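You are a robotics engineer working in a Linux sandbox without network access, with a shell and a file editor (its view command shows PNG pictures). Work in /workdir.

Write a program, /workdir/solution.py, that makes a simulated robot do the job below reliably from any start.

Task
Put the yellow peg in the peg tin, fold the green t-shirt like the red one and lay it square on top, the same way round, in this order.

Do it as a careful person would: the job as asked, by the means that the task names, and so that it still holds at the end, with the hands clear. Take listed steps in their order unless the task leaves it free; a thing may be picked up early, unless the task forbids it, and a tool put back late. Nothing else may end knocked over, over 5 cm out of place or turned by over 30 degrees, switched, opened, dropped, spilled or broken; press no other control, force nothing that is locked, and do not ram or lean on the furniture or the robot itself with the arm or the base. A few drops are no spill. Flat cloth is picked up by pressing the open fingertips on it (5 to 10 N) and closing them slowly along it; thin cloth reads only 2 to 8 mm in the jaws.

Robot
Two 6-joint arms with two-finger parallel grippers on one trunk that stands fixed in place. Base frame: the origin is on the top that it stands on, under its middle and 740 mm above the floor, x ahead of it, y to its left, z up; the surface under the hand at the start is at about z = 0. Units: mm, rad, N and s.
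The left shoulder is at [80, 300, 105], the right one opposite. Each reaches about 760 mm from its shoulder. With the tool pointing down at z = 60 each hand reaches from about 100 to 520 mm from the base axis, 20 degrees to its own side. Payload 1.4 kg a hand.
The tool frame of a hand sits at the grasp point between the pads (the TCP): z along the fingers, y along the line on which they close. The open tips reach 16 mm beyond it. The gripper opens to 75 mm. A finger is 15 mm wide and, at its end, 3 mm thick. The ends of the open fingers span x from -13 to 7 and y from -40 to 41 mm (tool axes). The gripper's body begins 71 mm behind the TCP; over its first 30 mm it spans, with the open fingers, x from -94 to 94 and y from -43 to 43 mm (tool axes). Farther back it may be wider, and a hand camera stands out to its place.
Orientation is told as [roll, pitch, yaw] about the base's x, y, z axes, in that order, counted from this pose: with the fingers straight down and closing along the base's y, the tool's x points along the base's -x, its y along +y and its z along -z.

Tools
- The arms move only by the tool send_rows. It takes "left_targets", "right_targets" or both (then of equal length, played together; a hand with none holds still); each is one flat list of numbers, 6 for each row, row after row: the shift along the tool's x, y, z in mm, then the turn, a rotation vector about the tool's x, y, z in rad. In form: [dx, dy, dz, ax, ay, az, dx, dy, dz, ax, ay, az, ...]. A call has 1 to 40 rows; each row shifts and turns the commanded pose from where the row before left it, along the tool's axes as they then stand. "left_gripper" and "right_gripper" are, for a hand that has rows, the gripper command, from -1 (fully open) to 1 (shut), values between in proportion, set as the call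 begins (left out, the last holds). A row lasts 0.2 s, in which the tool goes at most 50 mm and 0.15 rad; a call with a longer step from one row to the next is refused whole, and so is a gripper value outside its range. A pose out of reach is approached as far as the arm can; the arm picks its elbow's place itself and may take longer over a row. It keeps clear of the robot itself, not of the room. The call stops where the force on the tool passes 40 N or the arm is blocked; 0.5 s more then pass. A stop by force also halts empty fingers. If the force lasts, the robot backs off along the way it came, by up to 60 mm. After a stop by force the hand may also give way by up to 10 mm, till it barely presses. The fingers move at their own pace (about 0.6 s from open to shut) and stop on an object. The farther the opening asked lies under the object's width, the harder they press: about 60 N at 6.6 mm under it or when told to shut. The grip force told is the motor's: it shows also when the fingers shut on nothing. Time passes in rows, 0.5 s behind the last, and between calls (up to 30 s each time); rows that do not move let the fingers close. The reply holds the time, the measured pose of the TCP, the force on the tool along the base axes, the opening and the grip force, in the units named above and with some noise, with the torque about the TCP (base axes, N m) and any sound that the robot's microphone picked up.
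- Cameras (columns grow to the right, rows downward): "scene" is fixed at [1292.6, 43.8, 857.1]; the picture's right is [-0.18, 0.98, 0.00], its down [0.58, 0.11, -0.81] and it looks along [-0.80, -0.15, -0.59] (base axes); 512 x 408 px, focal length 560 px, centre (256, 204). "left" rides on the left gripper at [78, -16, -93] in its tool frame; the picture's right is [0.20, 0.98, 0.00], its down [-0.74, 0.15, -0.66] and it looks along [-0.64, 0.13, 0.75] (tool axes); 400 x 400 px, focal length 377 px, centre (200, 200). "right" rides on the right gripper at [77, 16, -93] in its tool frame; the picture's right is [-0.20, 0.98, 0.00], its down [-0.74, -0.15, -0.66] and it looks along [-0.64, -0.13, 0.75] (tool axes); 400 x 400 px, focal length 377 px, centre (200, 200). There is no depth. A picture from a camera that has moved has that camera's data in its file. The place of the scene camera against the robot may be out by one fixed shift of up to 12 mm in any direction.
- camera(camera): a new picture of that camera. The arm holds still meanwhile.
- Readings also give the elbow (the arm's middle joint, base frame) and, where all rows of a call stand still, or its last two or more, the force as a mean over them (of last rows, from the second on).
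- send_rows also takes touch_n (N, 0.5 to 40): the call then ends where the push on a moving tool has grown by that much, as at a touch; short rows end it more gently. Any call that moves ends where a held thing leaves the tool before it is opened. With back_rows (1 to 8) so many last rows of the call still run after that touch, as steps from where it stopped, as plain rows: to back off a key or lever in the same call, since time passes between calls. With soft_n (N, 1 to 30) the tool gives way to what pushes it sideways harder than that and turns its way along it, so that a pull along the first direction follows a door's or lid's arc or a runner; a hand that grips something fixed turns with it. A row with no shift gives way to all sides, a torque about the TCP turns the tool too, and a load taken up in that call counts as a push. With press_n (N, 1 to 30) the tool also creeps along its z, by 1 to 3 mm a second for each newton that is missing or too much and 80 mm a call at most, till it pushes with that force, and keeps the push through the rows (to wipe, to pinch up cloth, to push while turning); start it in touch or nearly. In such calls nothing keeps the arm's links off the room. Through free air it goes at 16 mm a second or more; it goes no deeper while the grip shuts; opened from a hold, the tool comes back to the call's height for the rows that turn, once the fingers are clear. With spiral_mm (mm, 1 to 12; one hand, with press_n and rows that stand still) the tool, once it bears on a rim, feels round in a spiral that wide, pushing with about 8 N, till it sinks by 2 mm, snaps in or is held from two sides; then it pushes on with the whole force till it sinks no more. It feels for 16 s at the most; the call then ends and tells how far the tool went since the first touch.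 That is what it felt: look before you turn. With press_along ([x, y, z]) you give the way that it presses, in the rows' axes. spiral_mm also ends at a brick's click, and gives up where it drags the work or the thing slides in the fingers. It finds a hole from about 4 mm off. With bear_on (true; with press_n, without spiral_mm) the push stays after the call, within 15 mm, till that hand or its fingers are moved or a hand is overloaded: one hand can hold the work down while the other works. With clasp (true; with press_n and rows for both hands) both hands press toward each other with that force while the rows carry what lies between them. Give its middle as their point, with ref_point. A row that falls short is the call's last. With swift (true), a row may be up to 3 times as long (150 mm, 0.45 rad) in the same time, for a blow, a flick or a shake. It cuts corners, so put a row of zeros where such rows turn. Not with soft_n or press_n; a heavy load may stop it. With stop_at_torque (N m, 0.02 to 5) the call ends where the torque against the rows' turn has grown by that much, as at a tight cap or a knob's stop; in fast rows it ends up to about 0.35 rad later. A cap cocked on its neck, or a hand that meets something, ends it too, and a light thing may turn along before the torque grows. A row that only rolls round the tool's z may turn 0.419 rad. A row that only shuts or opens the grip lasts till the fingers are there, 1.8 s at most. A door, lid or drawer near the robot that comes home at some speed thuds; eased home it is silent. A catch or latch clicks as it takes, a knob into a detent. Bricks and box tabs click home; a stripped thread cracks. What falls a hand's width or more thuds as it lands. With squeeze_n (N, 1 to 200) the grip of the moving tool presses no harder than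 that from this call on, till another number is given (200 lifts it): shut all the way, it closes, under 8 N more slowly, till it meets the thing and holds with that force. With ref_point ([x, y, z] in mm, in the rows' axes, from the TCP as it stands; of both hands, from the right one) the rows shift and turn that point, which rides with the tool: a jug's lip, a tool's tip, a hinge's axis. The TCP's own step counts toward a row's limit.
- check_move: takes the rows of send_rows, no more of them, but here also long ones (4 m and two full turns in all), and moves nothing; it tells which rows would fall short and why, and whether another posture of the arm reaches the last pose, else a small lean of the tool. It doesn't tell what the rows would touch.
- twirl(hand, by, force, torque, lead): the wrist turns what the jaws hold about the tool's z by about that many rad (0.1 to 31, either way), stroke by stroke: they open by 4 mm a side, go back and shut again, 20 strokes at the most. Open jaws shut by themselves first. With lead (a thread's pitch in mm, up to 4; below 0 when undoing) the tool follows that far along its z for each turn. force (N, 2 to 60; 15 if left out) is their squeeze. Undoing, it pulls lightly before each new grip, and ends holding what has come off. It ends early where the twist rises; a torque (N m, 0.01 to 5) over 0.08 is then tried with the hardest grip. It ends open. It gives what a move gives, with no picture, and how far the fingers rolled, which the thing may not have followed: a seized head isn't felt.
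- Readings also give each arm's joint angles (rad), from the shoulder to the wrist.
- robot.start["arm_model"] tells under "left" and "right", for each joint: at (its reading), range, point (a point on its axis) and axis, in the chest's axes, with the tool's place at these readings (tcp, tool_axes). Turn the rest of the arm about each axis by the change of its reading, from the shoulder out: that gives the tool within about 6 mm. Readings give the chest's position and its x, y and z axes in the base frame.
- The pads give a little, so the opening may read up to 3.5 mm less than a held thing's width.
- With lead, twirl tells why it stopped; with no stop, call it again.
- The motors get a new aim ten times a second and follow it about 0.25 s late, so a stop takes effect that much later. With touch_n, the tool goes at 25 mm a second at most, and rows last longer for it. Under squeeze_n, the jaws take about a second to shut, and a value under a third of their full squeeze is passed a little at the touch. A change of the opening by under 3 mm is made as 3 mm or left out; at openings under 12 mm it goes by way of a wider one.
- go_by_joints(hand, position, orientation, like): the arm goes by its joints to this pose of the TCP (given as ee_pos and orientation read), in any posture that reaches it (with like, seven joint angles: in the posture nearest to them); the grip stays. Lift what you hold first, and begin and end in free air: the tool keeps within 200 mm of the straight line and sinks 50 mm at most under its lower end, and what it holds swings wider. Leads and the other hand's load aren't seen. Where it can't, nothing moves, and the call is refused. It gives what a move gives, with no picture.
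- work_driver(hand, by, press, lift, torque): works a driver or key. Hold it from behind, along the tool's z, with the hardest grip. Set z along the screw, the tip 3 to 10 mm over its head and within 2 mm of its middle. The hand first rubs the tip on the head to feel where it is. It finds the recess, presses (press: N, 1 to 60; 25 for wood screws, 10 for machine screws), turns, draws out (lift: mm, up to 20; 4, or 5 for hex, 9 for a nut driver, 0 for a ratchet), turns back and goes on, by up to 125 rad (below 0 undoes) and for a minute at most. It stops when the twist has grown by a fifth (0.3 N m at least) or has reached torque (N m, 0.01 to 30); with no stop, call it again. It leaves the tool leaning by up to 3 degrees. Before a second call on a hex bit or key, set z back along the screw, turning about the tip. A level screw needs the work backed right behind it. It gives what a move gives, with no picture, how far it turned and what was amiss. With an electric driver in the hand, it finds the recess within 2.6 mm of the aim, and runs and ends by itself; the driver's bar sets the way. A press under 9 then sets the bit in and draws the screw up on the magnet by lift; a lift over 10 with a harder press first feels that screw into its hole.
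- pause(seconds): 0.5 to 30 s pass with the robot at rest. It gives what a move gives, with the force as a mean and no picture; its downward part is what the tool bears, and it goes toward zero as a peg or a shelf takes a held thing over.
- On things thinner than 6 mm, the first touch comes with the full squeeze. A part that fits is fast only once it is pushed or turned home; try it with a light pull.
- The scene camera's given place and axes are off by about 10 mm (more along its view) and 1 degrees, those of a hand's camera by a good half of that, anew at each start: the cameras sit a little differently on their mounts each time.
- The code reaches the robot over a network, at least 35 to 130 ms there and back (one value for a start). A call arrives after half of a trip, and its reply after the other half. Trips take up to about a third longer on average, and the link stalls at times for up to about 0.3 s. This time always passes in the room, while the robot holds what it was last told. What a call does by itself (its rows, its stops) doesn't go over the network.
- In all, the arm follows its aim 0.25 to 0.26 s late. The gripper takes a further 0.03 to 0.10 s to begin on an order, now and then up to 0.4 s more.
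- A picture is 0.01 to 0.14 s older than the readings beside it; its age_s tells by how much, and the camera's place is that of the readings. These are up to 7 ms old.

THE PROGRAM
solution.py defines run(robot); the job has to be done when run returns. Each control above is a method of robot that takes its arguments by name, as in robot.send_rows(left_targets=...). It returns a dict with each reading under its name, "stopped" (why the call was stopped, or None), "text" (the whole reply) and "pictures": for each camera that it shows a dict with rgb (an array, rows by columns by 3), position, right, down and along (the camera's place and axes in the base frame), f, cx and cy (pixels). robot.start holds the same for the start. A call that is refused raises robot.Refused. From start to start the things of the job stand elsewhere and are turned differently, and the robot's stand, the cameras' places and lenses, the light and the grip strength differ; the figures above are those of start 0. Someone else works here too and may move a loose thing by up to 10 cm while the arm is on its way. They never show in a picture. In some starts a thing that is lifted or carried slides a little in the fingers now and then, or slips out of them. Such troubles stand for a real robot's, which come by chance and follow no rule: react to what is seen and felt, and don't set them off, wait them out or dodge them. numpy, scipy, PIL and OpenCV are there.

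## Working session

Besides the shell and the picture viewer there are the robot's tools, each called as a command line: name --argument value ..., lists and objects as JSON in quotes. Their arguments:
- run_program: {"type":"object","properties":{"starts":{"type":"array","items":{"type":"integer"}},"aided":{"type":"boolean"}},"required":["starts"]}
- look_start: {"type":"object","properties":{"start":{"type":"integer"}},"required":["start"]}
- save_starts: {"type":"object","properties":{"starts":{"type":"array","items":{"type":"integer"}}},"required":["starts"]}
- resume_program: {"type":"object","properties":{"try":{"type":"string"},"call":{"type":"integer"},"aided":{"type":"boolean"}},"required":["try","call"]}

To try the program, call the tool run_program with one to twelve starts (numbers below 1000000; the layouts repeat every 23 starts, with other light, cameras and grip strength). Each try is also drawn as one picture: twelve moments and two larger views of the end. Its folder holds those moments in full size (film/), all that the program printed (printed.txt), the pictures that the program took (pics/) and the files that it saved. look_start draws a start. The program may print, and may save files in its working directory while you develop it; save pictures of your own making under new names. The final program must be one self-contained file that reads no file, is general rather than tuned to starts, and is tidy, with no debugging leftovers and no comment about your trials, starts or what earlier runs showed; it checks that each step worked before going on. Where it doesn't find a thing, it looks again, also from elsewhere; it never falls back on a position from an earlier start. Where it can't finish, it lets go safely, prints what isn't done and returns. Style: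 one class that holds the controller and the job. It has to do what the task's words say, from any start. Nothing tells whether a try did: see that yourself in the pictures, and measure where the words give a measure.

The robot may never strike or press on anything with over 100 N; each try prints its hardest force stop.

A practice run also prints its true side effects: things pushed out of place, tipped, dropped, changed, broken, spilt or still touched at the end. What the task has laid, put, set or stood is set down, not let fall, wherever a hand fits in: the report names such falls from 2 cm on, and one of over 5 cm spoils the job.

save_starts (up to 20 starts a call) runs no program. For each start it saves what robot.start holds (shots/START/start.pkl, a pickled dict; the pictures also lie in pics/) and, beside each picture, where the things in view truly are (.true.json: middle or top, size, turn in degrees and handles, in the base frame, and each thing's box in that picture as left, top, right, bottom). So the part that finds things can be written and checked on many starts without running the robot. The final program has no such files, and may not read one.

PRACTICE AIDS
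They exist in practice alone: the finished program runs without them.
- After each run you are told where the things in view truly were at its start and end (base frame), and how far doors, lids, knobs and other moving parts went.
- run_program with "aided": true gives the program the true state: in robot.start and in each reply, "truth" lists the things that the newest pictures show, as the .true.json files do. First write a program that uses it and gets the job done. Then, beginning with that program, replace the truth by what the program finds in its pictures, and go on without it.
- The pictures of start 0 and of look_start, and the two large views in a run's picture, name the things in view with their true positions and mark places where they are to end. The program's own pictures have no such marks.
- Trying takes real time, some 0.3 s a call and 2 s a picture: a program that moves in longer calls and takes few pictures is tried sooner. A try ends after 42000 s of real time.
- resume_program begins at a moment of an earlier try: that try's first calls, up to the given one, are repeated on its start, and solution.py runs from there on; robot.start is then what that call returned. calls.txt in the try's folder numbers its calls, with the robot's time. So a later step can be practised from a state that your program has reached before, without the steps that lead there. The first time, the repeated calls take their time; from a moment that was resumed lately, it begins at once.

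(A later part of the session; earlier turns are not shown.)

```bash
cd /workdir; cat dev/tail.py; cat dev/rl.py; cat dev/stages.py; cat dev/vis.py; cat /tmp/p.py; cat dev/mk.sh; nproc; ls runs/023_start409 runs/023_start409/pics | head -80
```

```text
# ---- practice only
import os, sys, time, pickle, re, copy
class Dev(Job):
    def __init__(s, robot):
        sys.stdout = open('out.txt', 'w', buffering=1); s.t0 = time.time(); s.n = 0; s.log = []; s.stage = ''; s.truth = {}; s.pics = 0
        s.start = int(re.search(r'start(\d+)', os.getcwd()).group(1))
        class Proxy:
            start = robot.start; Refused = robot.Refused
            def __getattr__(p, name):
                def call(**k):
                    r = getattr(robot, name)(**k); s.n += 1
                    for t in r.get('truth') or []: s.truth[t['name']] = t
                    e = dict(n=s.n, stage=s.stage, name=name, k={a: b for a, b in k.items() if 'targets' not in a}, r={a: b for a, b in r.items() if a != 'pictures'})
                    if name == 'camera': s.pics += 1; e['pic'] = s.pics
                    s.log.append(e); return r
                return call
        if RESUME:
            s.shirt_field = Job(type('R', (), {'start': pickle.load(open('/workdir/shots/3/start.pkl', 'rb'))})).shirt_field
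            s.__dict__.update(pickle.load(open(RESUME, 'rb'))); s.robot = Proxy(); s.t0 = time.time(); s.log = []; s.pics = 0; s.readings = {**s.readings, **robot.start}; s.skip = s.stage
        else: s.skip = None; super().__init__(Proxy())
    def say(s, *a): print(f"#{s.n} t={s.readings['time']} w={time.time()-s.t0:.0f}", *a)
    def move(s, paths, gap=None, **k):
        ok = super().move(paths, gap, **k); who = sys._getframe(1).f_code.co_name
        if who != 'travel' or not ok:
            for h in paths:
                s.say(who, h, s.tip(h).round(), 'err', (s.tip(h) - s.tip(h, paths[h][-1])).round(), 'F', np.round(s.readings[h + '_contact_force']), 'gap', s.gap(h))
        if not ok: s.say('!!', s.readings['stopped'], [l for l in s.readings['text'].split('\n') if 'reach' in l])
        snd = [l for l in s.readings['text'].split('\n') if 'sound' in l or 'heard' in l]
        if snd: s.say('!!', snd)
        if who in SCENE and s.stage[:3] in 'fol,lay' and paths and min(s.tip(h)[2] for h in paths) < 75: s.robot.camera(camera='scene')
        return ok
    def look(s, hand):
        shot = super().look(hand); p, R = s.camera_pose(shot); s.log[-1].update(p=p, R=R, f=shot.focal, cloth=copy.copy(s.cloth), size=copy.copy(s.size), pile=s.pile); return shot
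    def survey(s, hand, target, slant, find, name, shots=()):
        def f(shots):
            r = find(shots); s.say('find', name, 'pic', s.pics, np.round(r[0], 1), round(r[1], 2)); return r
        r = super().survey(hand, target, slant, f, name, shots); t = s.truth.get({'the peg tin': 'peg tin', 'the yellow peg': 'yellow peg', 'the red shirt': 'folded red t-shirt'}.get(name, 'green t-shirt'), {})
        print('      truth', {k: v for k, v in t.items() if k in ('centre', 'yaw', 'tilt', 'neck', 'top_z', 'corners', 'foot_top_z')}); return r
    def fit_arms(s, shots):
        r = super().fit_arms(shots); s.say('calib', round(r, 1), s.cloth.round(1)); return r
    def locate_sleeve(s, hand, first):
        r = super().locate_sleeve(hand, first); s.say('sleeve', s.cloth.round(1), 'other', round(r, 1)); return r
    def steps(s):
        def wrapped(n, f):
            def g():
                if s.skip and s.skip != n: return
                s.skip = None; s.stage = n; s.say('=====', n)
                pickle.dump({k: v for k, v in s.__dict__.items() if k not in ('robot', 'log', 'shirt_field', 'readings')}|{'readings': {k: v for k, v in s.readings.items() if k != 'pictures'}}, open(f'state_{s.n}.pkl', 'wb'))
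                try: f()
                finally: pickle.dump(s.log, open('log.pkl', 'wb'))
            return n, g
        return [wrapped(*x) for x in super().steps()]
RESUME = None
SCENE = ('together', 'draw_onto_pile', 'fold_side')
def run(robot): Dev(robot).run()
"""helpers for run folders made with tail.py"""
import sys,pickle,glob,os,json,numpy as np,cv2
sys.path.insert(0,'/workdir/dev')
import job as J
from types import SimpleNamespace as NS
LAY=pickle.load(open('/workdir/dev/layouts.pkl','rb'))
def pic(f):
    j=json.load(open(f[:-4]+'.json')); j={k:np.array(v) if isinstance(v,list) else v for k,v in j.items()}; j['rgb']=cv2.imread(f)[...,::-1].copy(); return j
def log(d):
    F=[f for f in sorted(glob.glob(d+'/pics/*.png')) if not os.path.basename(f).startswith('000')]; L=pickle.load(open(d+'/log.pkl','rb')); r=None
    for e in L:
        if 'pic' in e: e['file']=F[e['pic']-1]; e['readings']=r
        else: r=e['r']
    return L
def job(d,k=-1):
    j=J.Job(NS(start=pickle.load(open('/workdir/shots/3/start.pkl','rb')))); f=sorted(glob.glob(d+'/state_*.pkl'),key=lambda f:int(f.split('_')[-1][:-4]))[k]
    st=pickle.load(open(f,'rb')); j.__dict__.update({k:v for k,v in st.items() if k in('arms','cloth','size','tin','pile')}); return j
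def shot(j,e):
    j.readings=e['readings']; j.robot.camera=lambda camera:dict(pictures={camera:pic(e['file'])}); return j.look(e['k']['camera'])
def ortho(e,place,z,half=(170,150),s=1):
    u,v=np.meshgrid(np.arange(half[0],-half[0],-1/s),np.arange(half[1],-half[1],-1/s),indexing='ij'); P=(np.dstack([J.spot(place,np.dstack([u,v])),u*0+z])-e['p'])@e['R']
    return cv2.remap(cv2.imread(e['file']),(P[...,:2]/P[...,2:]*e['f']+199.5).astype('f4'),None,cv2.INTER_CUBIC)
def tile(ims,cols,out='/workdir/view/t.png'):
    H=max(i.shape[0] for i in ims); W=max(i.shape[1] for i in ims); ims=[np.pad(i,((0,H-i.shape[0]),(0,W-i.shape[1]),(0,0))) for i in ims]
    while len(ims)%cols: ims.append(ims[0]*0)
    cv2.imwrite(out,np.vstack([np.hstack(ims[i:i+cols]) for i in range(0,len(ims),cols)]))
def label(im,t): im=np.ascontiguousarray(im); cv2.putText(im,t,(3,14),0,.5,(0,255,255),1); return im
"""orthophotos of the last look of each cloth stage"""
from rl import *
ims=[];ST=['centring the shirt','folding the shirt across','turning the shirt','lining the shirt up with the pile','checking the pile']
for d in sys.argv[1:]:
    L=log(d); row=[]
    for k,st in enumerate([ST[0]]+ST):
        E=[e for e in L if 'p' in e and e['stage']==st]
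        if k in(3,4): E=[e for e in E if np.hypot(*(e['p'][:2]+e['R'][:2,2]*-e['p'][2]/e['R'][2,2]-e['cloth'][:2]))<120]
        if not E: row.append(np.zeros((480,240,3),'u1')); continue
        e=E[0 if k==0 else -1]; pl=e['cloth'].copy()
        if k==4: pl[2]=e['pile'][2]
        if k==5: pl=e['pile']
        im=ortho(e,pl,55 if k==5 else 12,(240,120) if k<2 else (140,120))
        if k>1:
            cv2.rectangle(im,(120-94,140-114),(120+94,140+114),(0,255,255),1)
        row.append(label(im,d[-3:]+' '+st[:9]))
    ims.append(row)
A=np.hstack([np.vstack(r[:2]) for r in ims]); B=np.hstack([np.vstack([i[:280] for i in r[2:]]) for r in ims]); cv2.imwrite('/workdir/view/t.png',np.hstack([A,np.pad(B,((0,120),(0,0),(0,0)))]))
"""job.py's vision on the survey pictures"""
import sys,pickle,time,json,glob,numpy as np,cv2
sys.path.insert(0,'/workdir/dev')
import job as J
from cal import shots,LAY
from types import SimpleNamespace as NS
def pic(f):
    j=json.load(open(f[:-4]+'.json')); j={k:np.array(v) if isinstance(v,list) else v for k,v in j.items()}; j['rgb']=cv2.imread(f)[...,::-1].copy(); return j
def load(n):
    st=pickle.load(open(f'/workdir/shots/{n%23}/start.pkl','rb')); robot=NS(start=st); j=J.Job(robot); S={}
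    for s in shots(f'/workdir/runs/022_start{n}'):
        if s['h']=='scene': continue
        j.readings=s['r']; robot.camera=lambda camera:dict(pictures={camera:pic(s['f'])}); S[s['h'][0]+s['tag']]=j.look(s['h'])
    return j,S
if __name__=='__main__':
  for n in map(int,sys.argv[1:]):
    j,S=load(n); L=LAY[n%23]; g=L['green t-shirt']; c=np.array(g['own_corners'])[:2,:2].mean(0); o=np.array(g['neck'][:2]); T=np.r_[o,J.bearing(c-o)]
    P=lambda k,d=0:np.r_[L[k]['centre'][:2],L[k]['yaw']+d]
    def D(a,b,p=180): return None if a is None else np.r_[a[:2]-b[:2],J.wrap(a[2]-b[2],p)].round().astype(int).tolist()
    t=time.time(); j.cloth,sc=j.find_shirt([S['rtop-1']]); print(n,'coarse',D(j.cloth,T),round(sc,2),end=' ')
    G=[S['rtop-1'],S['rtop1']]; j.fit_arms(G); print(D(j.cloth,T),end=' '); G+=[S[k] for k in('racross','rsleeve','ltop1','ltop-1')]; j.fit_arms(G); G+=[S['lacross'],S['lsleeve']]; w=j.fit_arms(G); print(D(j.cloth,T),round(w,1),round(time.time()-t,1))
    def show(name,f,T,KK,p=180): print('  ',name,*[(lambda r:f'{D(r[0],T,p)} {r[1]:.2f} |')(f([S[k] for k in K.split(',')])) for K in KK.split()])
    show('peg',j.find_peg,P('yellow peg'),'rpeg rpeg+ rpeghover rpeghover2')
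    show('tin',j.find_tin,P('peg tin',-90),'rpeg rpeg+ rpeg,rpeg+ rtinhover')
    show('pile',j.find_pile,P('folded red t-shirt',-90),'lpile lpile-1 lpile1 lpile-1,lpile1',360)
F='/workdir/dev/job.py'
s=open(F).read()
def rep(a,b,n=1):
    global s
    assert s.count(a)==n,(a,s.count(a)); s=s.replace(a,b)
def between(a,b,new):
    global s
    i=s.index(a); j=s.index(b,i); s=s[:i]+new+s[j:]
def done(): open(F,'w').write(s); compile(s,F,'exec')
#!/bin/bash
cd /workdir; cat dev/job.py dev/tail.py $1 > solution.py; python3 -c "compile(open('solution.py').read(),'s','exec')"
2
runs/023_start409:
calls.txt
film
film.png
log.pkl
out.txt
pics
printed.txt
solution.py
state_0.pkl
state_102.pkl
state_113.pkl
state_120.pkl
state_22.pkl
state_41.pkl
state_54.pkl
state_67.pkl
state_76.pkl
state_91.pkl

runs/023_start409/pics:
000_left.json
000_left.png
000_right.json
000_right.png
000_scene.json
000_scene.png
005_right.json
005_right.png
007_right.json
007_right.png
010_right.json
010_right.png
013_right.json
013_right.png
015_right.json
015_right.png
020_left.json
020_left.png
023_left.json
023_left.png
025_left.json
025_left.png
028_left.json
028_left.png
032_right.json
032_right.png
034_right.json
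034_right.png
037_right.json
037_right.png
044_right.json
044_right.png
052_right.json
052_right.png
056_right.json
056_right.png
059_right.json
059_right.png
065_scene.json
065_scene.png
067_scene.json
067_scene.png
072_left.json
072_left.png
074_left.json
074_left.png
080_scene.json
080_scene.png
082_scene.json
082_scene.png
087_left.json
087_left.png
095_left.json
095_left.png
100_scene.json
100_scene.png
108_scene.json
108_scene.png
113_left.json
```

```bash
cd /workdir/dev; sed -i 's/np.hstack(\[A,np.pad(B,((0,120),(0,0),(0,0)))\])/np.hstack([np.pad(A,((0,160),(0,0),(0,0))),B])/' stages.py; python3 stages.py ../runs/023_start409 ../runs/023_start412 ../runs/023_start414 ../runs/023_start420; cat ../runs/023_start409/out.txt | cut -c1-230
```

```text
#0 t=0.0 w=0 ===== looking over the table
#4 t=10.6 w=63 find the green shirt pic 1 [181.4  80.    9. ] 1.12
      truth {'centre': [355.0, 145.0, 2.0], 'corners': [[221.0, 388.0, 3.0], [262.0, -114.0, 2.0], [598.0, -4.0, 2.0], [573.0, 328.0, 2.0]], 'top_z': 9.0, 'neck': [153.0, 129.0, 2.0]}
#8 t=19.8 w=109 calib 3.4 [167.5 110.6   6.7]
#17 t=48.2 w=263 calib 1.2 [154.3 129.7   4.5]
#22 t=59.9 w=326 calib 1.3 [153.5 130.8   4.4]
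#22 t=59.9 w=326 ===== putting the peg in the tin
#24 t=62.8 w=341 find the peg tin pic 10 [ 314. -200.   21.] 1.26
      truth {'centre': [312.0, -202.0, 18.0], 'yaw': 112.0, 'tilt': 0, 'foot_top_z': [0.0, 35.0]}
#24 t=62.8 w=342 find the yellow peg pic 10 [ 430. -304.   88.] 1.37
      truth {'centre': [427.0, -303.0, 8.0], 'yaw': -94.0, 'tilt': 0, 'foot_top_z': [0.0, 16.0]}
#29 t=70.3 w=378 pick_peg right [ 427. -309.   32.] err [ 1. -3.  6.] F [ 1. -1.  2.] gap 42.2
#30 t=71.7 w=386 pick_peg right [ 427. -306.   10.] err [ 2. -2.  7.] F [ 1. -1.  3.] gap 42.2
#31 t=74.7 w=405 pick_peg right [ 427. -306.    7.] err [ 2. -2.  4.] F [ 0. -2.  2.] gap 15.3
#32 t=76.1 w=416 rise right [ 424. -306.   46.] err [-3. -0. -7.] F [-2. -0. -3.] gap 15.3
#33 t=78.9 w=435 set_peg_down right [ 285. -190.   53.] err [ 2. -1. -0.] F [3. 0. 1.] gap 15.3
#35 t=80.3 w=446 set_peg_down right [ 303. -182.   53.] err [-3. -1. -1.] F [-4. -1. -1.] gap 15.3
#36 t=82.1 w=460 set_peg_down right [ 311. -178.   15.] err [2. 1. 5.] F [-0.  1.  1.] gap 15.3
#37 t=83.6 w=469 set_peg_down right [ 311. -178.   14.] err [1. 1. 4.] F [0. 1. 1.] gap 28.2
#38 t=85.0 w=476 rise right [ 309. -178.  104.] err [-2. -0. -6.] F [-3. -2. -2.] gap 28.2
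#40 t=89.4 w=501 find the peg tin pic 14 [ 314. -198.   21.] 1.24
      truth {'centre': [312.0, -202.0, 18.0], 'yaw': 112.0, 'tilt': 0, 'foot_top_z': [0.0, 35.0]}
#40 t=89.4 w=501 find the yellow peg pic 14 [ 330. -172.   20.] 1.27
      truth {'centre': [316.0, -175.0, 12.0], 'yaw': -159.0, 'tilt': 0, 'foot_top_z': [4.0, 20.0]}
#41 t=92.7 w=517 ===== folding the right side
#43 t=95.2 w=531 find the shirt pic 15 [153.9 125.3   6. ] 1.2
      truth {'centre': [355.0, 145.0, 2.0], 'corners': [[221.0, 388.0, 3.0], [262.0, -114.0, 2.0], [598.0, -4.0, 2.0], [573.0, 328.0, 2.0]], 'top_z': 9.0, 'neck': [153.0, 129.0, 2.0]}
#45 t=101.5 w=568 sleeve [152.2 130.    4.9] other 166.9
#47 t=104.2 w=599 pinch right [309. -78.   2.] err [ 1.  2. 10.] F [2. 2. 6.] gap 40.1
#48 t=110.4 w=1004 pinch right [309. -77.   2.] err [ 1.  2. 11.] F [2. 2. 6.] gap 3.7
#49 t=112.6 w=1150 fold_side right [273. 143.  19.] err [ 1. -5.  3.] F [ 1. -1.  0.] gap 3.7
#51 t=114.6 w=1255 fold_side right [270. 210.  54.] err [  3.  -3. -16.] F [-0. -2. -4.] gap 17.7
#53 t=116.1 w=1265 rise right [271. 208. 100.] err [  1.  -2. -10.] F [ 5. 11.  3.] gap 17.7
#54 t=120.6 w=1288 ===== folding the left side
#56 t=127.7 w=1330 find the shirt pic 19 [157.9 117.3   6. ] 1.05
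      truth {'centre': [349.0, 164.0, 4.0], 'corners': [[218.0, 370.0, 2.0], [170.0, 25.0, 11.0], [588.0, 70.0, 7.0], [565.0, 318.0, 2.0]], 'top_z': 26.0, 'neck': [155.0, 111.0, 2.0]}
#58 t=132.2 w=1357 sleeve [152.  114.6   5.1] other 84.6
#60 t=134.9 w=1395 pinch left [272. 347.   3.] err [ 3. -1. 11.] F [2. 0. 9.] gap 40.1
#61 t=136.5 w=1490 pinch left [271. 340.   3.] err [ 2. -7. 11.] F [ 0. -2. 10.] gap 3.1
#62 t=138.5 w=1597 fold_side left [274. 133.  19.] err [ 0. -0.  3.] F [-1.  1.  0.] gap 3.1
#64 t=140.4 w=1676 fold_side left [278.  69.  67.] err [-1.  0. -3.] F [-3.  5. -2.] gap 18.0
#66 t=141.9 w=1686 rise left [278.  70. 104.] err [-0.  1. -6.] F [-0.  1. -2.] gap 18.0
#67 t=145.9 w=1712 ===== centring the shirt
#69 t=152.7 w=1750 find the folded shirt pic 23 [360.4 145.6   5.1 426.3 177. ] 1
      truth {'centre': [348.0, 145.0, 7.0], 'corners': [[155.0, 225.0, 4.0], [167.0, 36.0, 10.0], [583.0, 76.0, 6.0], [569.0, 248.0, 12.0]], 'top_z': 26.0, 'neck': [152.0, 123.0, 2.0]}
#71 t=160.6 w=1812 slide left [367. 104.   6.] err [ 1. -2. 12.] F [ 2. -3.  8.] gap 75.1
#72 t=162.4 w=1842 slide left [373.  29.   7.] err [-1. 14. 13.] F [-5.  8.  4.] gap 75.1
#73 t=163.4 w=1858 slide left [375.  15.   8.] err [-0. 13. 14.] F [-4.  6.  3.] gap 75.1
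#74 t=164.8 w=1875 rise left [375.  17.  70.] err [  0.   3. -10.] F [-3.  4. -3.] gap 75.1
#76 t=170.4 w=1887 find the folded shirt pic 24 [3.775e+02 6.390e+01 1.000e-01 4.377e+02 1.758e+02] 1
      truth {'centre': [359.0, 66.0, 7.0], 'corners': [[183.0, 168.0, 4.0], [165.0, -21.0, 11.0], [592.0, -11.0, 5.0], [575.0, 164.0, 8.0]], 'top_z': 26.0, 'neck': [165.0, 67.0, 2.0]}
#76 t=170.4 w=1887 ===== folding the shirt across
#79 t=180.1 w=1904 together left [174. 131.  50.] err [0. 0. 0.] F [1. 1. 0.] gap 45.9
#79 t=180.1 w=1904 together right [176.  -5.  50.] err [ 2. -0.  0.] F [ 1.  2. -0.] gap 45.6
#81 t=181.7 w=1920 pinch left [177. 128.  11.] err [ 4. -4. 15.] F [-1.  2. 16.] gap 45.6
#81 t=181.7 w=1920 pinch right [178.   2.   8.] err [ 4.  7. 12.] F [1. 0. 6.] gap 45.6
#82 t=187.9 w=2022 pinch left [188. 118.   9.] err [ 15. -14.  14.] F [ 2.  1. 11.] gap 0.0
#82 t=187.9 w=2022 pinch right [182.   7.   9.] err [ 8. 12. 14.] F [-1. -2.  5.] gap 7.1
#83 t=189.3 w=2047 pinch left [172. 131.  37.] err [-2. -0. -4.] F [-1. -0. -2.] gap 45.6
#83 t=189.3 w=2047 pinch right [173.  -6.  37.] err [-1. -1. -4.] F [-0. -0. -3.] gap 45.9
#84 t=190.7 w=2062 pinch left [177. 126.  11.] err [ 3. -6. 19.] F [-2.  2. 21.] gap 45.2
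#84 t=190.7 w=2062 pinch right [179.   6.   8.] err [ 5. 10. 15.] F [ 0. -1.  6.] gap 45.9
#85 t=192.5 w=2104 pinch left [193. 118.   9.] err [ 20. -13.  18.] F [-1.  3. 15.] gap 1.7
#85 t=192.5 w=2104 pinch right [183.  10.   8.] err [ 9. 15. 17.] F [-0. -1.  6.] gap 3.7
#86 t=196.3 w=2194 together left [581. 131.  30.] err [-1. -1.  7.] F [-9.  2. -0.] gap 1.7
#86 t=196.3 w=2194 together right [580.  -1.  34.] err [-2.  3. 12.] F [2. 2. 4.] gap 3.7
#88 t=198.6 w=2251 together left [586. 221.  85.] err [ 5. -1. -5.] F [10. -1.  2.] gap 19.7
#88 t=198.6 w=2251 together right [586. -92.  85.] err [ 4.  2. -5.] F [8. 3. 2.] gap 19.7
#91 t=207.2 w=2283 find the folded shirt pic 27 [509.1  62.9 188.7 200.7 184.5] 1
      truth {'centre': [510.0, 63.0, 13.0], 'corners': [[398.0, 139.0, 13.0], [424.0, -37.0, 15.0], [635.0, -8.0, 27.0], [585.0, 162.0, 3.0]], 'top_z': 48.0, 'neck': [621.0, 70.0, 8.0]}
#91 t=207.2 w=2283 ===== turning the shirt
#93 t=209.9 w=2294 find the red shirt pic 28 [442. 560. -28.] 0.94
#95 t=218.0 w=2324 find the red shirt pic 29 [446. 560. -29.] 1.15
      truth {'centre': [449.0, 556.0, 31.0], 'yaw': 60.0, 'tilt': 0, 'foot_top_z': [21.0, 42.0]}
#97 t=223.8 w=2363 slide left [512.  63.  14.] err [ 3.  0. 16.] F [-4.  3.  2.] gap 74.8
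#98 t=229.2 w=2555 slide left [404. 150.   9.] err [ 4.  0. 11.] F [ 4. -0.  8.] gap 74.8
#99 t=230.2 w=2590 slide left [404. 149.  10.] err [ 8. -1. 12.] F [4. 0. 7.] gap 74.8
#100 t=231.6 w=2641 rise left [402. 151.  72.] err [-1.  1. -8.] F [-3.  1. -2.] gap 74.8
#102 t=234.5 w=2653 find the folded shirt pic 30 [410.5 162.3 316.7 219.5 183.1] 1
      truth {'centre': [415.0, 157.0, 13.0], 'corners': [[289.0, 154.0, 15.0], [425.0, 23.0, 11.0], [547.0, 150.0, 14.0], [388.0, 296.0, 20.0]], 'top_z': 49.0, 'neck': [338.0, 240.0, 7.0]}
#102 t=234.5 w=2653 ===== lining the shirt up with the pile
#104 t=237.0 w=2663 find the red shirt pic 31 [444. 560. -29.] 1.05
      truth {'centre': [449.0, 556.0, 31.0], 'yaw': 60.0, 'tilt': 0, 'foot_top_z': [21.0, 42.0]}
#106 t=244.8 w=2717 slide left [413. 162.  10.] err [ 2. -0. 12.] F [2. 0. 5.] gap 74.8
#107 t=247.8 w=2826 slide left [347. 356.  10.] err [12. -7. 12.] F [ 4. -4.  8.] gap 74.5
#108 t=248.8 w=2858 slide left [339. 365.  10.] err [16. -5. 12.] F [ 4. -2. 10.] gap 74.5
#109 t=250.2 w=2890 rise left [338. 363.  74.] err [-1. -3. -6.] F [-2. -1. -2.] gap 74.8
#111 t=254.4 w=2904 find the folded shirt pic 32 [334.3 360.  331.5 220.7 184. ] 1
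      truth {'centre': [345.0, 357.0, 13.0], 'corners': [[224.0, 321.0, 15.0], [388.0, 230.0, 11.0], [475.0, 383.0, 14.0], [283.0, 484.0, 18.0]], 'top_z': 49.0, 'neck': [249.0, 416.0, 6.0]}
#113 t=256.1 w=2910 find the red shirt pic 33 [446. 558. -29.] 1.06
      truth {'centre': [449.0, 556.0, 31.0], 'yaw': 60.0, 'tilt': 0, 'foot_top_z': [21.0, 42.0]}
#113 t=256.1 w=2910 ===== laying the shirt on the pile
#115 t=263.9 w=2946 pinch left [374. 433.  14.] err [ 2.  2. 17.] F [-1.  2. 10.] gap 55.4
#116 t=265.6 w=3002 pinch left [376. 427.  11.] err [ 3. -3. 15.] F [-2.  0.  8.] gap 5.8
#117 t=269.7 w=3103 draw_onto_pile left [475. 612.  67.] err [-2. -2.  9.] F [-7. -7. -3.] gap 5.4
#119 t=271.4 w=3151 draw_onto_pile left [493. 642. 101.] err [ -1.  -3. -11.] F [ 3.  3. -1.] gap 29.6
#120 t=272.9 w=3162 rise left [493. 641. 132.] err [-0. -0. -8.] F [7. 7. 3.] gap 29.6
#120 t=272.9 w=3162 ===== checking the pile
#122 t=278.3 w=3178 find the folded shirt pic 35 [448.9 561.  -28.4 207.8 206.2] 1
      truth {'centre': [455.0, 556.0, 55.0], 'corners': [[330.0, 515.0, 55.0], [498.0, 428.0, 57.0], [578.0, 586.0, 49.0], [407.0, 691.0, 62.0]], 'top_z': 88.0, 'neck': [370.0, 619.0, 43.0]}
The peg is in the tin and the green shirt lies folded on the red one.
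```

View /workdir/view/t.png

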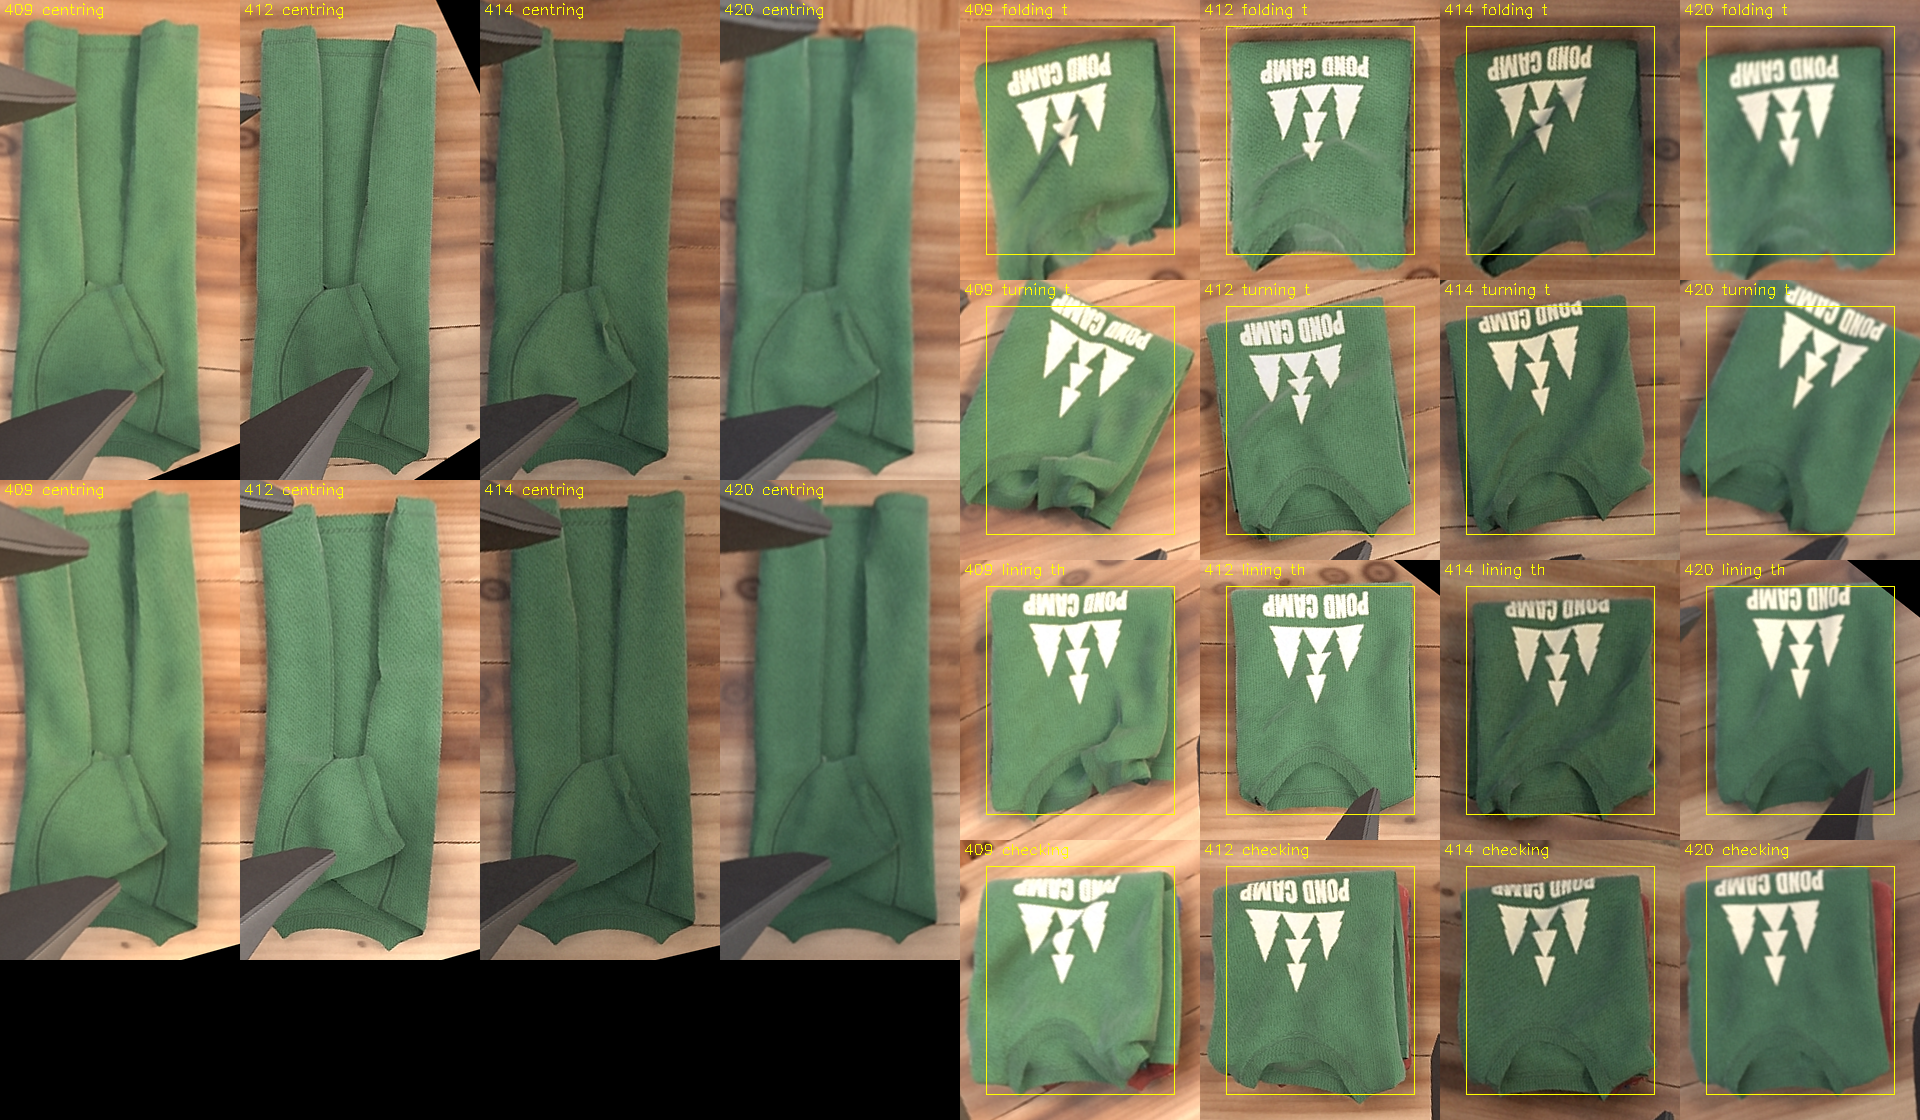

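```bash
cd /workdir/runs; for n in 412 414 420 418; do echo "== $n"; awk '/===== folding the right/{p=1} p' 023_start$n/out.txt | grep -v -e 'rise' -e '=====' -e 'find the red' -e "'yaw'" | sed -e 's/ t=[0-9.]* w=[0-9]*//' -e "s/'top_z.*'neck'/ neck/" -e "s/\.0//g" -e 's/\. / /g' -e 's/  */ /g' | cut -c1-170; done
```

```text
== 412
#43 find the shirt pic 15 [129.9 192.7 -6 ] 1.25
 truth {'centre': [329, 167, 2], 'corners': [[195, -75, 3], [547, -17, 2], [573, 315, 2], [234, 428, 3]], neck: [127, 183, 2]}
#45 sleeve [128.8 186.4 -4.7] other 166.5
#47 pinch right [247 -45 3.] err [ 0 1 11.] F [2 2 7.] gap 40
#48 pinch right [245 -45 3.] err [-2 1 12.] F [3 1 8.] gap 3.6
#49 fold_side right [250 179 18.] err [ 1 -7 2.] F [ -5 -11 -1.] gap 3.6
#51 fold_side right [256 246 58.] err [ 1 -4 -12.] F [2 6 1.] gap 17.7
#56 find the shirt pic 19 [131 171.4 -3 ] 13
 truth {'centre': [324, 186, 5], 'corners': [[122, 81, 4], [546, 58, 10], [561, 304, 2], [227, 409, 2]], neck: [124, 163, 2]}
#58 sleeve [124.9 165.4 -3.6] other 81.1
#60 pinch left [278 378 1.] err [ 2 -0 9.] F [ 0 -0 9.] gap 40
#61 pinch left [277 375 1.] err [ 1 -4 9.] F [1 0 8.] gap 2.6
#62 fold_side left [250 163 20.] err [ 3 -0 4.] F [ 2 -1 2.] gap 2.6
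#64 fold_side left [243 101 66.] err [-0 2 -4.] F [-1 3 -2.] gap 17.7
#69 find the folded shirt pic 23 [337.9 168 -4.9 428.2 174.2] 1
 truth {'centre': [321, 167, 7], 'corners': [[119, 99, 4], [541, 61, 9], [558, 236, 3], [140, 272, 3]], neck: [124, 181, 2]}
#71 slide left [352 127 3.] err [1 0 9.] F [ 4 -0 7.] gap 74.6
#72 slide left [386 26 5.] err [-2 11 11.] F [-7 8 1.] gap 74.6
#73 slide left [389 16 5.] err [-1 11 11.] F [-6 7 2.] gap 74.6
#76 find the folded shirt pic 24 [374.4 63.6 -2.8 441 173.5] 1
 truth {'centre': [357, 63, 7], 'corners': [[155, -8, 5], [585, -22, 10], [577, 153, 2], [179, 164, 3]], neck: [162, 74, 2]}
#79 together left [179 141 51.] err [ 3 -0 1.] F [ 0 1 -1.] gap 45.5
#79 together right [170 5 52.] err [1 0 2.] F [2 0 1.] gap 45.8
#81 pinch left [177 140 9.] err [ 1 -2 13.] F [ 0 2 14.] gap 45.2
#81 pinch right [173 14 11.] err [ 3 9 15.] F [-1 -1 7.] gap 45.8
#82 pinch left [188 134 6.] err [12 -7 11.] F [ 1 0 10.] gap 1.8
#82 pinch right [175 20 11.] err [ 6 14 16.] F [-0 0 6.] gap 3.1
#83 together left [583 121 29.] err [-3 -0 7.] F [-7 1 1.] gap 1.8
#83 together right [574 -14 28.] err [-6 1 6.] F [-9 -4 -1.] gap 3.1
#85 together left [589 211 75.] err [ -1 -1 -15.] F [-2 -0 -2.] gap 19.8
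#85 together right [ 576 -103 79.] err [ 1 1 -11.] F [-2 -0 -2.] gap 20
#88 find the folded shirt pic 27 [505.2 57.3 177.3 212.7 178.3] 1
 truth {'centre': [502, 55, 13], 'corners': [[394, -25, 16], [599, -32, 19], [612, 134, 21], [403, 150, 9]], neck: [613, 41, 2]}
#94 slide left [506 60 12.] err [ 1 3 14.] F [-10 5 0.] gap 74.6
#95 slide left [404 149 8.] err [ 4 -1 10.] F [ 4 -2 7.] gap 74.6
#96 slide left [403 149 8.] err [ 7 -2 10.] F [ 4 -4 7.] gap 74.4
#99 find the folded shirt pic 30 [401.9 159.1 -7.8 223.2 177.1] 1
 truth {'centre': [404, 157, 12], 'corners': [[291, 88, 25], [498, 55, 14], [516, 231, 17], [311, 250, 19]], neck: [293, 179, 2]}
#105 slide left [404 162 9.] err [ 2 3 11.] F [2 0 6.] gap 74.6
#106 slide left [335 314 8.] err [11 -9 10.] F [ 4 -3 8.] gap 74.4
#107 slide left [328 325 8.] err [15 -7 10.] F [ 4 -2 8.] gap 74.4
#110 find the folded shirt pic 33 [328 318.1 3.1 220 179.2] 1
 truth {'centre': [331, 316, 12], 'corners': [[224, 393, 18], [231, 225, 22], [441, 231, 14], [429, 407, 17]], neck: [217, 319, 2]}
#116 pinch left [325 396 9.] err [ 1 1 12.] F [3 3 9.] gap 56.4
#117 pinch left [327 391 7.] err [ 4 -5 11.] F [1 1 8.] gap 5.7
#118 draw_onto_pile left [319 609 66.] err [-1 2 8.] F [-2 -4 0.] gap 5.5
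#120 draw_onto_pile left [316 644 102.] err [ -4 1 -10.] F [-0 3 -1.] gap 29.4
#123 find the folded shirt pic 37 [320.3 556.5 1.7 211.7 189 ] 1
 truth {'centre': [321, 551, 55], 'corners': [[226, 633, 57], [222, 459, 49], [431, 469, 54], [412, 645, 52]], neck: [216, 560, 43]}
The peg is in the tin and the green shirt lies folded on the red one.
== 414
#61 find the shirt pic 20 [220.8 62 0 ] 1.18
 truth {'centre': [419, 60, 2], 'corners': [[304, 312, 3], [304, -192, 3], [650, -106, 2], [650, 227, 2]], neck: [216, 60, 2]}
#63 sleeve [218.2 61.9 0 ] other 166.3
#65 pinch right [ 359 -160 2.] err [ 4 -0 10.] F [2 2 6.] gap 39.6
#66 pinch right [ 359 -156 1.] err [ 3 4 10.] F [1 1 7.] gap 3.2
#67 fold_side right [345 71 20.] err [ 2 -1 4.] F [-4 -5 -1.] gap 3.2
#69 fold_side right [344 133 59.] err [ 2 -5 -11.] F [-3 -3 -2.] gap 18.2
#74 find the shirt pic 24 [220.8 48 0 ] 1.12
 truth {'centre': [415, 80, 4], 'corners': [[299, 296, 2], [221, -40, 5], [644, -36, 15], [641, 215, 2]], neck: [217, 42, 2]}
#76 sleeve [218 43.4 0.5] other 82.6
#78 pinch left [355 266 0.] err [ 2 -1 8.] F [ 1 -0 8.] gap 40
#79 pinch left [355 263 0.] err [ 2 -3 9.] F [-0 -2 7.] gap 2.7
#80 fold_side left [341 54 19.] err [1 3 3.] F [-1 0 1.] gap 2.7
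#82 fold_side left [341 -12 74.] err [0 2 4.] F [-5 4 -2.] gap 17.7
#87 find the folded shirt pic 28 [428.7 63.6 -1.2 435.5 176.7] 1
 truth {'centre': [411, 62, 7], 'corners': [[226, 157, 10], [217, -24, 4], [638, -32, 14], [641, 145, 11]], neck: [215, 58, 2]}
#89 slide left [309 44 7.] err [ 1 -1 13.] F [ 3 -2 7.] gap 74.6
#90 slide left [269 31 8.] err [16 -3 14.] F [ 6 -2 10.] gap 74.6
#91 slide left [253 30 9.] err [17 -7 15.] F [ 4 0 10.] gap 74.6
#94 find the folded shirt pic 29 [377.9 55.8 1.5 434.2 176.2] 1
 truth {'centre': [359, 55, 7], 'corners': [[170, 144, 7], [166, -38, 4], [593, -26, 4], [587, 147, 12]], neck: [161, 44, 2]}
#97 together left [172 117 51.] err [ 1 -1 1.] F [ 3 -1 2.] gap 45.7
#97 together right [177 -19 53.] err [ 2 -1 2.] F [3 3 2.] gap 46.1
#99 pinch left [176 109 10.] err [ 5 -10 14.] F [-1 3 13.] gap 45.4
#99 pinch right [180 -11 8.] err [ 6 7 12.] F [ 0 -0 6.] gap 45.9
#100 pinch left [184 103 10.] err [ 13 -15 14.] F [ 1 2 10.] gap 1.7
#100 pinch right [183 -5 9.] err [ 9 13 14.] F [1 0 5.] gap 3.2
#101 together left [576 128 31.] err [-2 -1 9.] F [-13 2 -2.] gap 1.9
#101 together right [577 -7 28.] err [-5 -0 6.] F [-10 -4 -2.] gap 3.2
#103 together left [577 220 89.] err [ 2 1 -1.] F [10 -0 3.] gap 19.7
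#103 together right [584 -96 80.] err [ 1 1 -10.] F [-3 -1 -3.] gap 20.2
#106 find the folded shirt pic 32 [507.6 51 184.9 207.7 181.1] 1
 truth {'centre': [501, 50, 13], 'corners': [[397, 131, 5], [414, -45, 23], [621, -16, 15], [580, 148, 17]], neck: [607, 49, 11]}
#112 slide left [510 52 10.] err [ 2 1 12.] F [ 8 -3 8.] gap 75
#113 slide left [405 152 8.] err [ 5 2 10.] F [-2 -0 5.] gap 75
#114 slide left [404 151 9.] err [ 9 3 11.] F [ 4 -2 6.] gap 75
#117 find the folded shirt pic 35 [407.7 163 2.9 215.2 182.2] 1
 truth {'centre': [408, 160, 13], 'corners': [[288, 229, 25], [330, 60, 18], [513, 79, 4], [497, 256, 20]], neck: [300, 161, 4]}
#121 slide left [408 162 9.] err [ 0 -1 11.] F [ 2 -1 6.] gap 75
#122 slide left [531 254 10.] err [-10 -9 12.] F [-14 1 1.] gap 75
#123 slide left [542 264 10.] err [-9 -7 12.] F [ 0 -1 3.] gap 75
#126 find the folded shirt pic 37 [534.2 260.5 9.8 212.9 181.7] 1
 truth {'centre': [537, 257, 12], 'corners': [[410, 312, 25], [470, 149, 18], [650, 189, 4], [614, 362, 20]], neck: [429, 246, 4]}
#130 pinch left [522 339 9.] err [ 2 0 12.] F [0 1 6.] gap 55.9
#131 pinch left [526 336 9.] err [ 6 -3 13.] F [-0 -0 4.] gap 4.9
#132 draw_onto_pile left [488 549 58.] err [-1 3 0.] F [6 6 3.] gap 4.9
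#134 draw_onto_pile left [479 583 109.] err [-4 2 -3.] F [-2 0 -1.] gap 29.9
#137 find the folded shirt pic 40 [493.2 489.3 13.9 207.1 186.4] 1
 truth {'centre': [497, 483, 55], 'corners': [[381, 549, 48], [431, 368, 61], [611, 420, 45], [568, 592, 53]], neck: [394, 472, 43]}
The peg is in the tin and the green shirt lies folded on the red one.
== 420
#87 find the shirt pic 29 [258.8 16 0 ] 1.18
 truth {'centre': [461, 17, 2], 'corners': [[342, 267, 3], [350, -237, 3], [695, -146, 2], [690, 187, 2]], neck: [258, 14, 2]}
#89 sleeve [261.4 14.5 0.6] other 166.3
#91 pinch right [ 403 -205 1.] err [2 1 9.] F [-2 -0 5.] gap 40
#92 pinch right [ 403 -201 1.] err [ 2 5 10.] F [ 1 -0 5.] gap 3.4
#93 fold_side right [380 21 22.] err [-3 -3 6.] F [-7 -7 -1.] gap 3.4
#95 fold_side right [383 85 55.] err [ -0 -5 -15.] F [ 0 -1 -2.] gap 18.5
#100 find the shirt pic 33 [263 -3.4 3 ] 1.28
 truth {'centre': [455, 38, 4], 'corners': [[338, 252, 2], [268, -92, 9], [688, -70, 11], [681, 176, 2]], neck: [258, -3, 2]}
#102 sleeve [261.7 -3.6 1.5] other 83.2
#104 pinch left [395 221 3.] err [ 2 -1 11.] F [ 2 -0 8.] gap 39.8
#105 pinch left [395 215 3.] err [ 3 -7 12.] F [ 2 -1 7.] gap 2.8
#106 fold_side left [381 9 20.] err [-2 2 4.] F [-3 2 -1.] gap 2.5
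#108 fold_side left [388 -54 59.] err [ 3 5 -11.] F [ 7 -7 1.] gap 17.6
#113 find the folded shirt pic 37 [471.8 18.4 0.7 437 177.4] 1
 truth {'centre': [453, 18, 7], 'corners': [[267, 112, 6], [266, -79, 9], [683, -67, 10], [683, 103, 12]], neck: [258, 11, 2]}
#115 slide left [355 25 8.] err [ 3 -1 14.] F [ 5 -4 9.] gap 74.5
#116 slide left [271 26 9.] err [19 -9 15.] F [ 4 -1 9.] gap 74.5
#117 slide left [253 31 10.] err [ 20 -13 16.] F [ 6 -3 10.] gap 74.5
#120 find the folded shirt pic 38 [378.6 23.2 1 433.6 177 ] 1
 truth {'centre': [359, 23, 7], 'corners': [[172, 118, 5], [169, -72, 9], [591, -61, 11], [590, 105, 13]], neck: [161, 17, 2]}
#123 together left [173 89 51.] err [1 1 1.] F [ 3 -3 2.] gap 45.6
#123 together right [174 -48 52.] err [0 1 2.] F [4 2 2.] gap 45.9
#125 pinch left [180 78 11.] err [ 8 -10 15.] F [-1 2 8.] gap 45.4
#125 pinch right [179 -37 9.] err [ 5 11 13.] F [ 0 -1 6.] gap 45.9
#126 pinch left [186 73 11.] err [ 14 -14 15.] F [1 2 8.] gap 3.1
#126 pinch right [183 -33 9.] err [ 9 15 14.] F [-0 -2 5.] gap 3.6
#127 together left [572 93 28.] err [-5 -2 6.] F [-8 2 0.] gap 2.8
#127 together right [577 -38 36.] err [-3 4 14.] F [-7 -1 0.] gap 3.6
#129 together left [579 184 79.] err [ 3 -1 -11.] F [10 -1 1.] gap 19.9
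#129 together right [ 583 -131 79.] err [ 2 1 -11.] F [-2 -1 -2.] gap 19.6
#132 find the folded shirt pic 41 [516 22.4 184.7 214 183.2] 1
 truth {'centre': [508, 23, 13], 'corners': [[400, 105, 19], [415, -72, 23], [623, -55, 9], [605, 121, 8]], neck: [620, 27, 5]}
#138 slide left [519 22 19.] err [ 3 -0 21.] F [-9 6 2.] gap 75
#139 slide left [398 146 10.] err [-2 -4 12.] F [ 5 -0 7.] gap 75
#140 slide left [399 148 10.] err [-3 -7 12.] F [-0 -1 6.] gap 75
#143 find the folded shirt pic 44 [413.4 148.9 330.7 221.9 180.5] 1
 truth {'centre': [414, 146, 12], 'corners': [[282, 113, 5], [458, 19, 22], [543, 172, 25], [355, 273, 15]], neck: [316, 202, 4]}
#149 slide left [416 150 11.] err [ 3 2 13.] F [ 5 -1 7.] gap 75
#150 slide left [321 223 11.] err [ 28 -12 13.] F [ 5 -3 10.] gap 75
#151 slide left [298 233 10.] err [ 33 -14 12.] F [ 5 -2 11.] gap 75
#154 find the folded shirt pic 47 [297.3 227.5 342.7 218.7 181.6] 1
 truth {'centre': [300, 224, 12], 'corners': [[177, 166, 4], [369, 109, 22], [421, 276, 15], [218, 338, 14]], neck: [194, 261, 4]}
#160 pinch left [322 303 9.] err [ 1 1 12.] F [ 1 0 10.] gap 55.7
#161 pinch left [320 298 9.] err [-0 -5 13.] F [ 0 -0 8.] gap 5.3
#162 draw_onto_pile left [382 513 66.] err [1 3 8.] F [ 1 -0 3.] gap 5
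#164 draw_onto_pile left [389 546 107.] err [-1 3 -5.] F [5 4 2.] gap 30.2
#167 find the folded shirt pic 51 [365.2 464.7 -11.9 215.1 185.5] 1
 truth {'centre': [370, 459, 54], 'corners': [[249, 388, 49], [448, 348, 60], [482, 523, 60], [291, 573, 46]], neck: [263, 490, 42]}
Stopped: the green shirt lies 25 mm off the red one Not done: checking the pile.
== 418
#75 find the shirt pic 23 [159 195.4 -3 ] 1.28
 truth {'centre': [357, 184, 2], 'corners': [[226, -60, 3], [577, 3, 2], [599, 336, 2], [259, 444, 3]], neck: [155, 197, 2]}
#77 sleeve [159.7 198.5 -3.8] other 166.8
#79 pinch right [280 -30 -0.] err [-2 2 8.] F [5 3 5.] gap 40
#80 pinch right [282 -25 -1.] err [0 7 8.] F [0 1 5.] gap 3.2
#81 fold_side right [278 194 20.] err [-0 -5 4.] F [-1 -3 0.] gap 3.2
#83 fold_side right [283 259 53.] err [ 1 -5 -16.] F [ 5 12 2.] gap 18.3
#88 find the shirt pic 27 [155 183.4 -3 ] 17
 truth {'centre': [353, 203, 4], 'corners': [[156, 88, 6], [576, 76, 6], [589, 325, 2], [254, 427, 2]], neck: [153, 180, 2]}
#90 sleeve [152.2 179.2 -2.8] other 84.5
#92 pinch left [302 393 -2.] err [ 2 -1 6.] F [1 1 3.] gap 40
#93 pinch left [302 394 -2.] err [ 2 -0 7.] F [0 0 4.] gap 3.5
#94 fold_side left [277 181 21.] err [2 1 5.] F [1 1 2.] gap 3.5
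#96 fold_side left [270 116 67.] err [-1 1 -3.] F [-2 2 -3.] gap 18.6
#101 find the folded shirt pic 31 [366.7 186.1 -4.7 426.2 180.3] 0.9
#103 find the folded shirt pic 32 [364.3 188.5 -4.2 431.4 181.1] 1
 truth {'centre': [350, 188, 7], 'corners': [[152, 112, 5], [569, 80, 4], [587, 258, 2], [169, 294, 5]], neck: [154, 203, 2]}
#105 slide left [368 145 1.] err [ 2 -3 7.] F [ 1 -1 4.] gap 75.1
#106 slide left [377 24 3.] err [-0 9 9.] F [-7 8 1.] gap 75.1
#107 slide left [379 15 3.] err [1 9 9.] F [-4 6 1.] gap 75.1
#110 find the folded shirt pic 33 [3.722e+02 6.450e+01 100e-01 4.354e+02 1.775e+02] 1
 truth {'centre': [358, 64, 7], 'corners': [[180, 164, 4], [161, -18, 6], [588, -17, 3], [576, 162, 13]], neck: [164, 73, 2]}
#113 together left [168 130 51.] err [ 0 -2 1.] F [ 3 -1 0.] gap 46.1
#113 together right [166 -4 48.] err [-2 -1 -2.] F [3 3 1.] gap 45.8
#115 pinch left [169 129 5.] err [ 1 -3 9.] F [1 1 8.] gap 45.8
#115 pinch right [168 3 7.] err [ 0 7 11.] F [ 0 -0 5.] gap 45.8
#116 pinch left [173 127 2.] err [ 5 -5 7.] F [1 1 5.] gap 0
#116 pinch right [171 8 8.] err [ 3 11 13.] F [-0 -2 5.] gap 2.9
#117 pinch left [165 131 38.] err [-2 -1 -3.] F [ 0 1 -3.] gap 45.5
#117 pinch right [163 -7 36.] err [-4 -3 -5.] F [ 1 -2 -4.] gap 46.1
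#118 pinch left [168 128 5.] err [ 1 -4 13.] F [ 1 1 12.] gap 45.2
#118 pinch right [169 5 7.] err [ 1 9 15.] F [-0 -2 7.] gap 46.1
#119 pinch left [177 123 3.] err [10 -9 12.] F [ 2 0 10.] gap 0
#119 pinch right [173 10 7.] err [ 5 14 16.] F [-1 -0 7.] gap 3.5
#120 pinch left [164 132 33.] err [-3 -0 -4.] F [-1 1 -2.] gap 46.4
#120 pinch right [164 -7 31.] err [-3 -3 -6.] F [-0 0 -3.] gap 46.4
#121 pinch left [169 128 5.] err [ 2 -4 17.] F [ 1 3 17.] gap 46.1
#121 pinch right [170 10 6.] err [ 3 14 18.] F [-0 -2 7.] gap 46.1
#122 pinch left [182 119 3.] err [ 15 -13 16.] F [ 1 1 13.] gap 0
#122 pinch right [175 15 7.] err [ 7 19 20.] F [-0 -1 8.] gap 4.1
#123 pinch left [163 132 29.] err [-4 0 -4.] F [-0 -0 -2.] gap 46.4
#123 pinch right [163 -6 26.] err [-5 -2 -7.] F [ 0 -0 -3.] gap 46.4
Stopped: the fingers get no hold of the green shirt Not done: folding the shirt across, turning the shirt, lining the shirt up with the pile, laying the shirt on the pile
#124 withdraw left [163 132 29.] err [-0 0 0.] F [-0 -0 1.] gap 46.4
#127 withdraw right [162 -6 27.] err [-1 -0 0.] F [0 1 0.] gap 46.4
```

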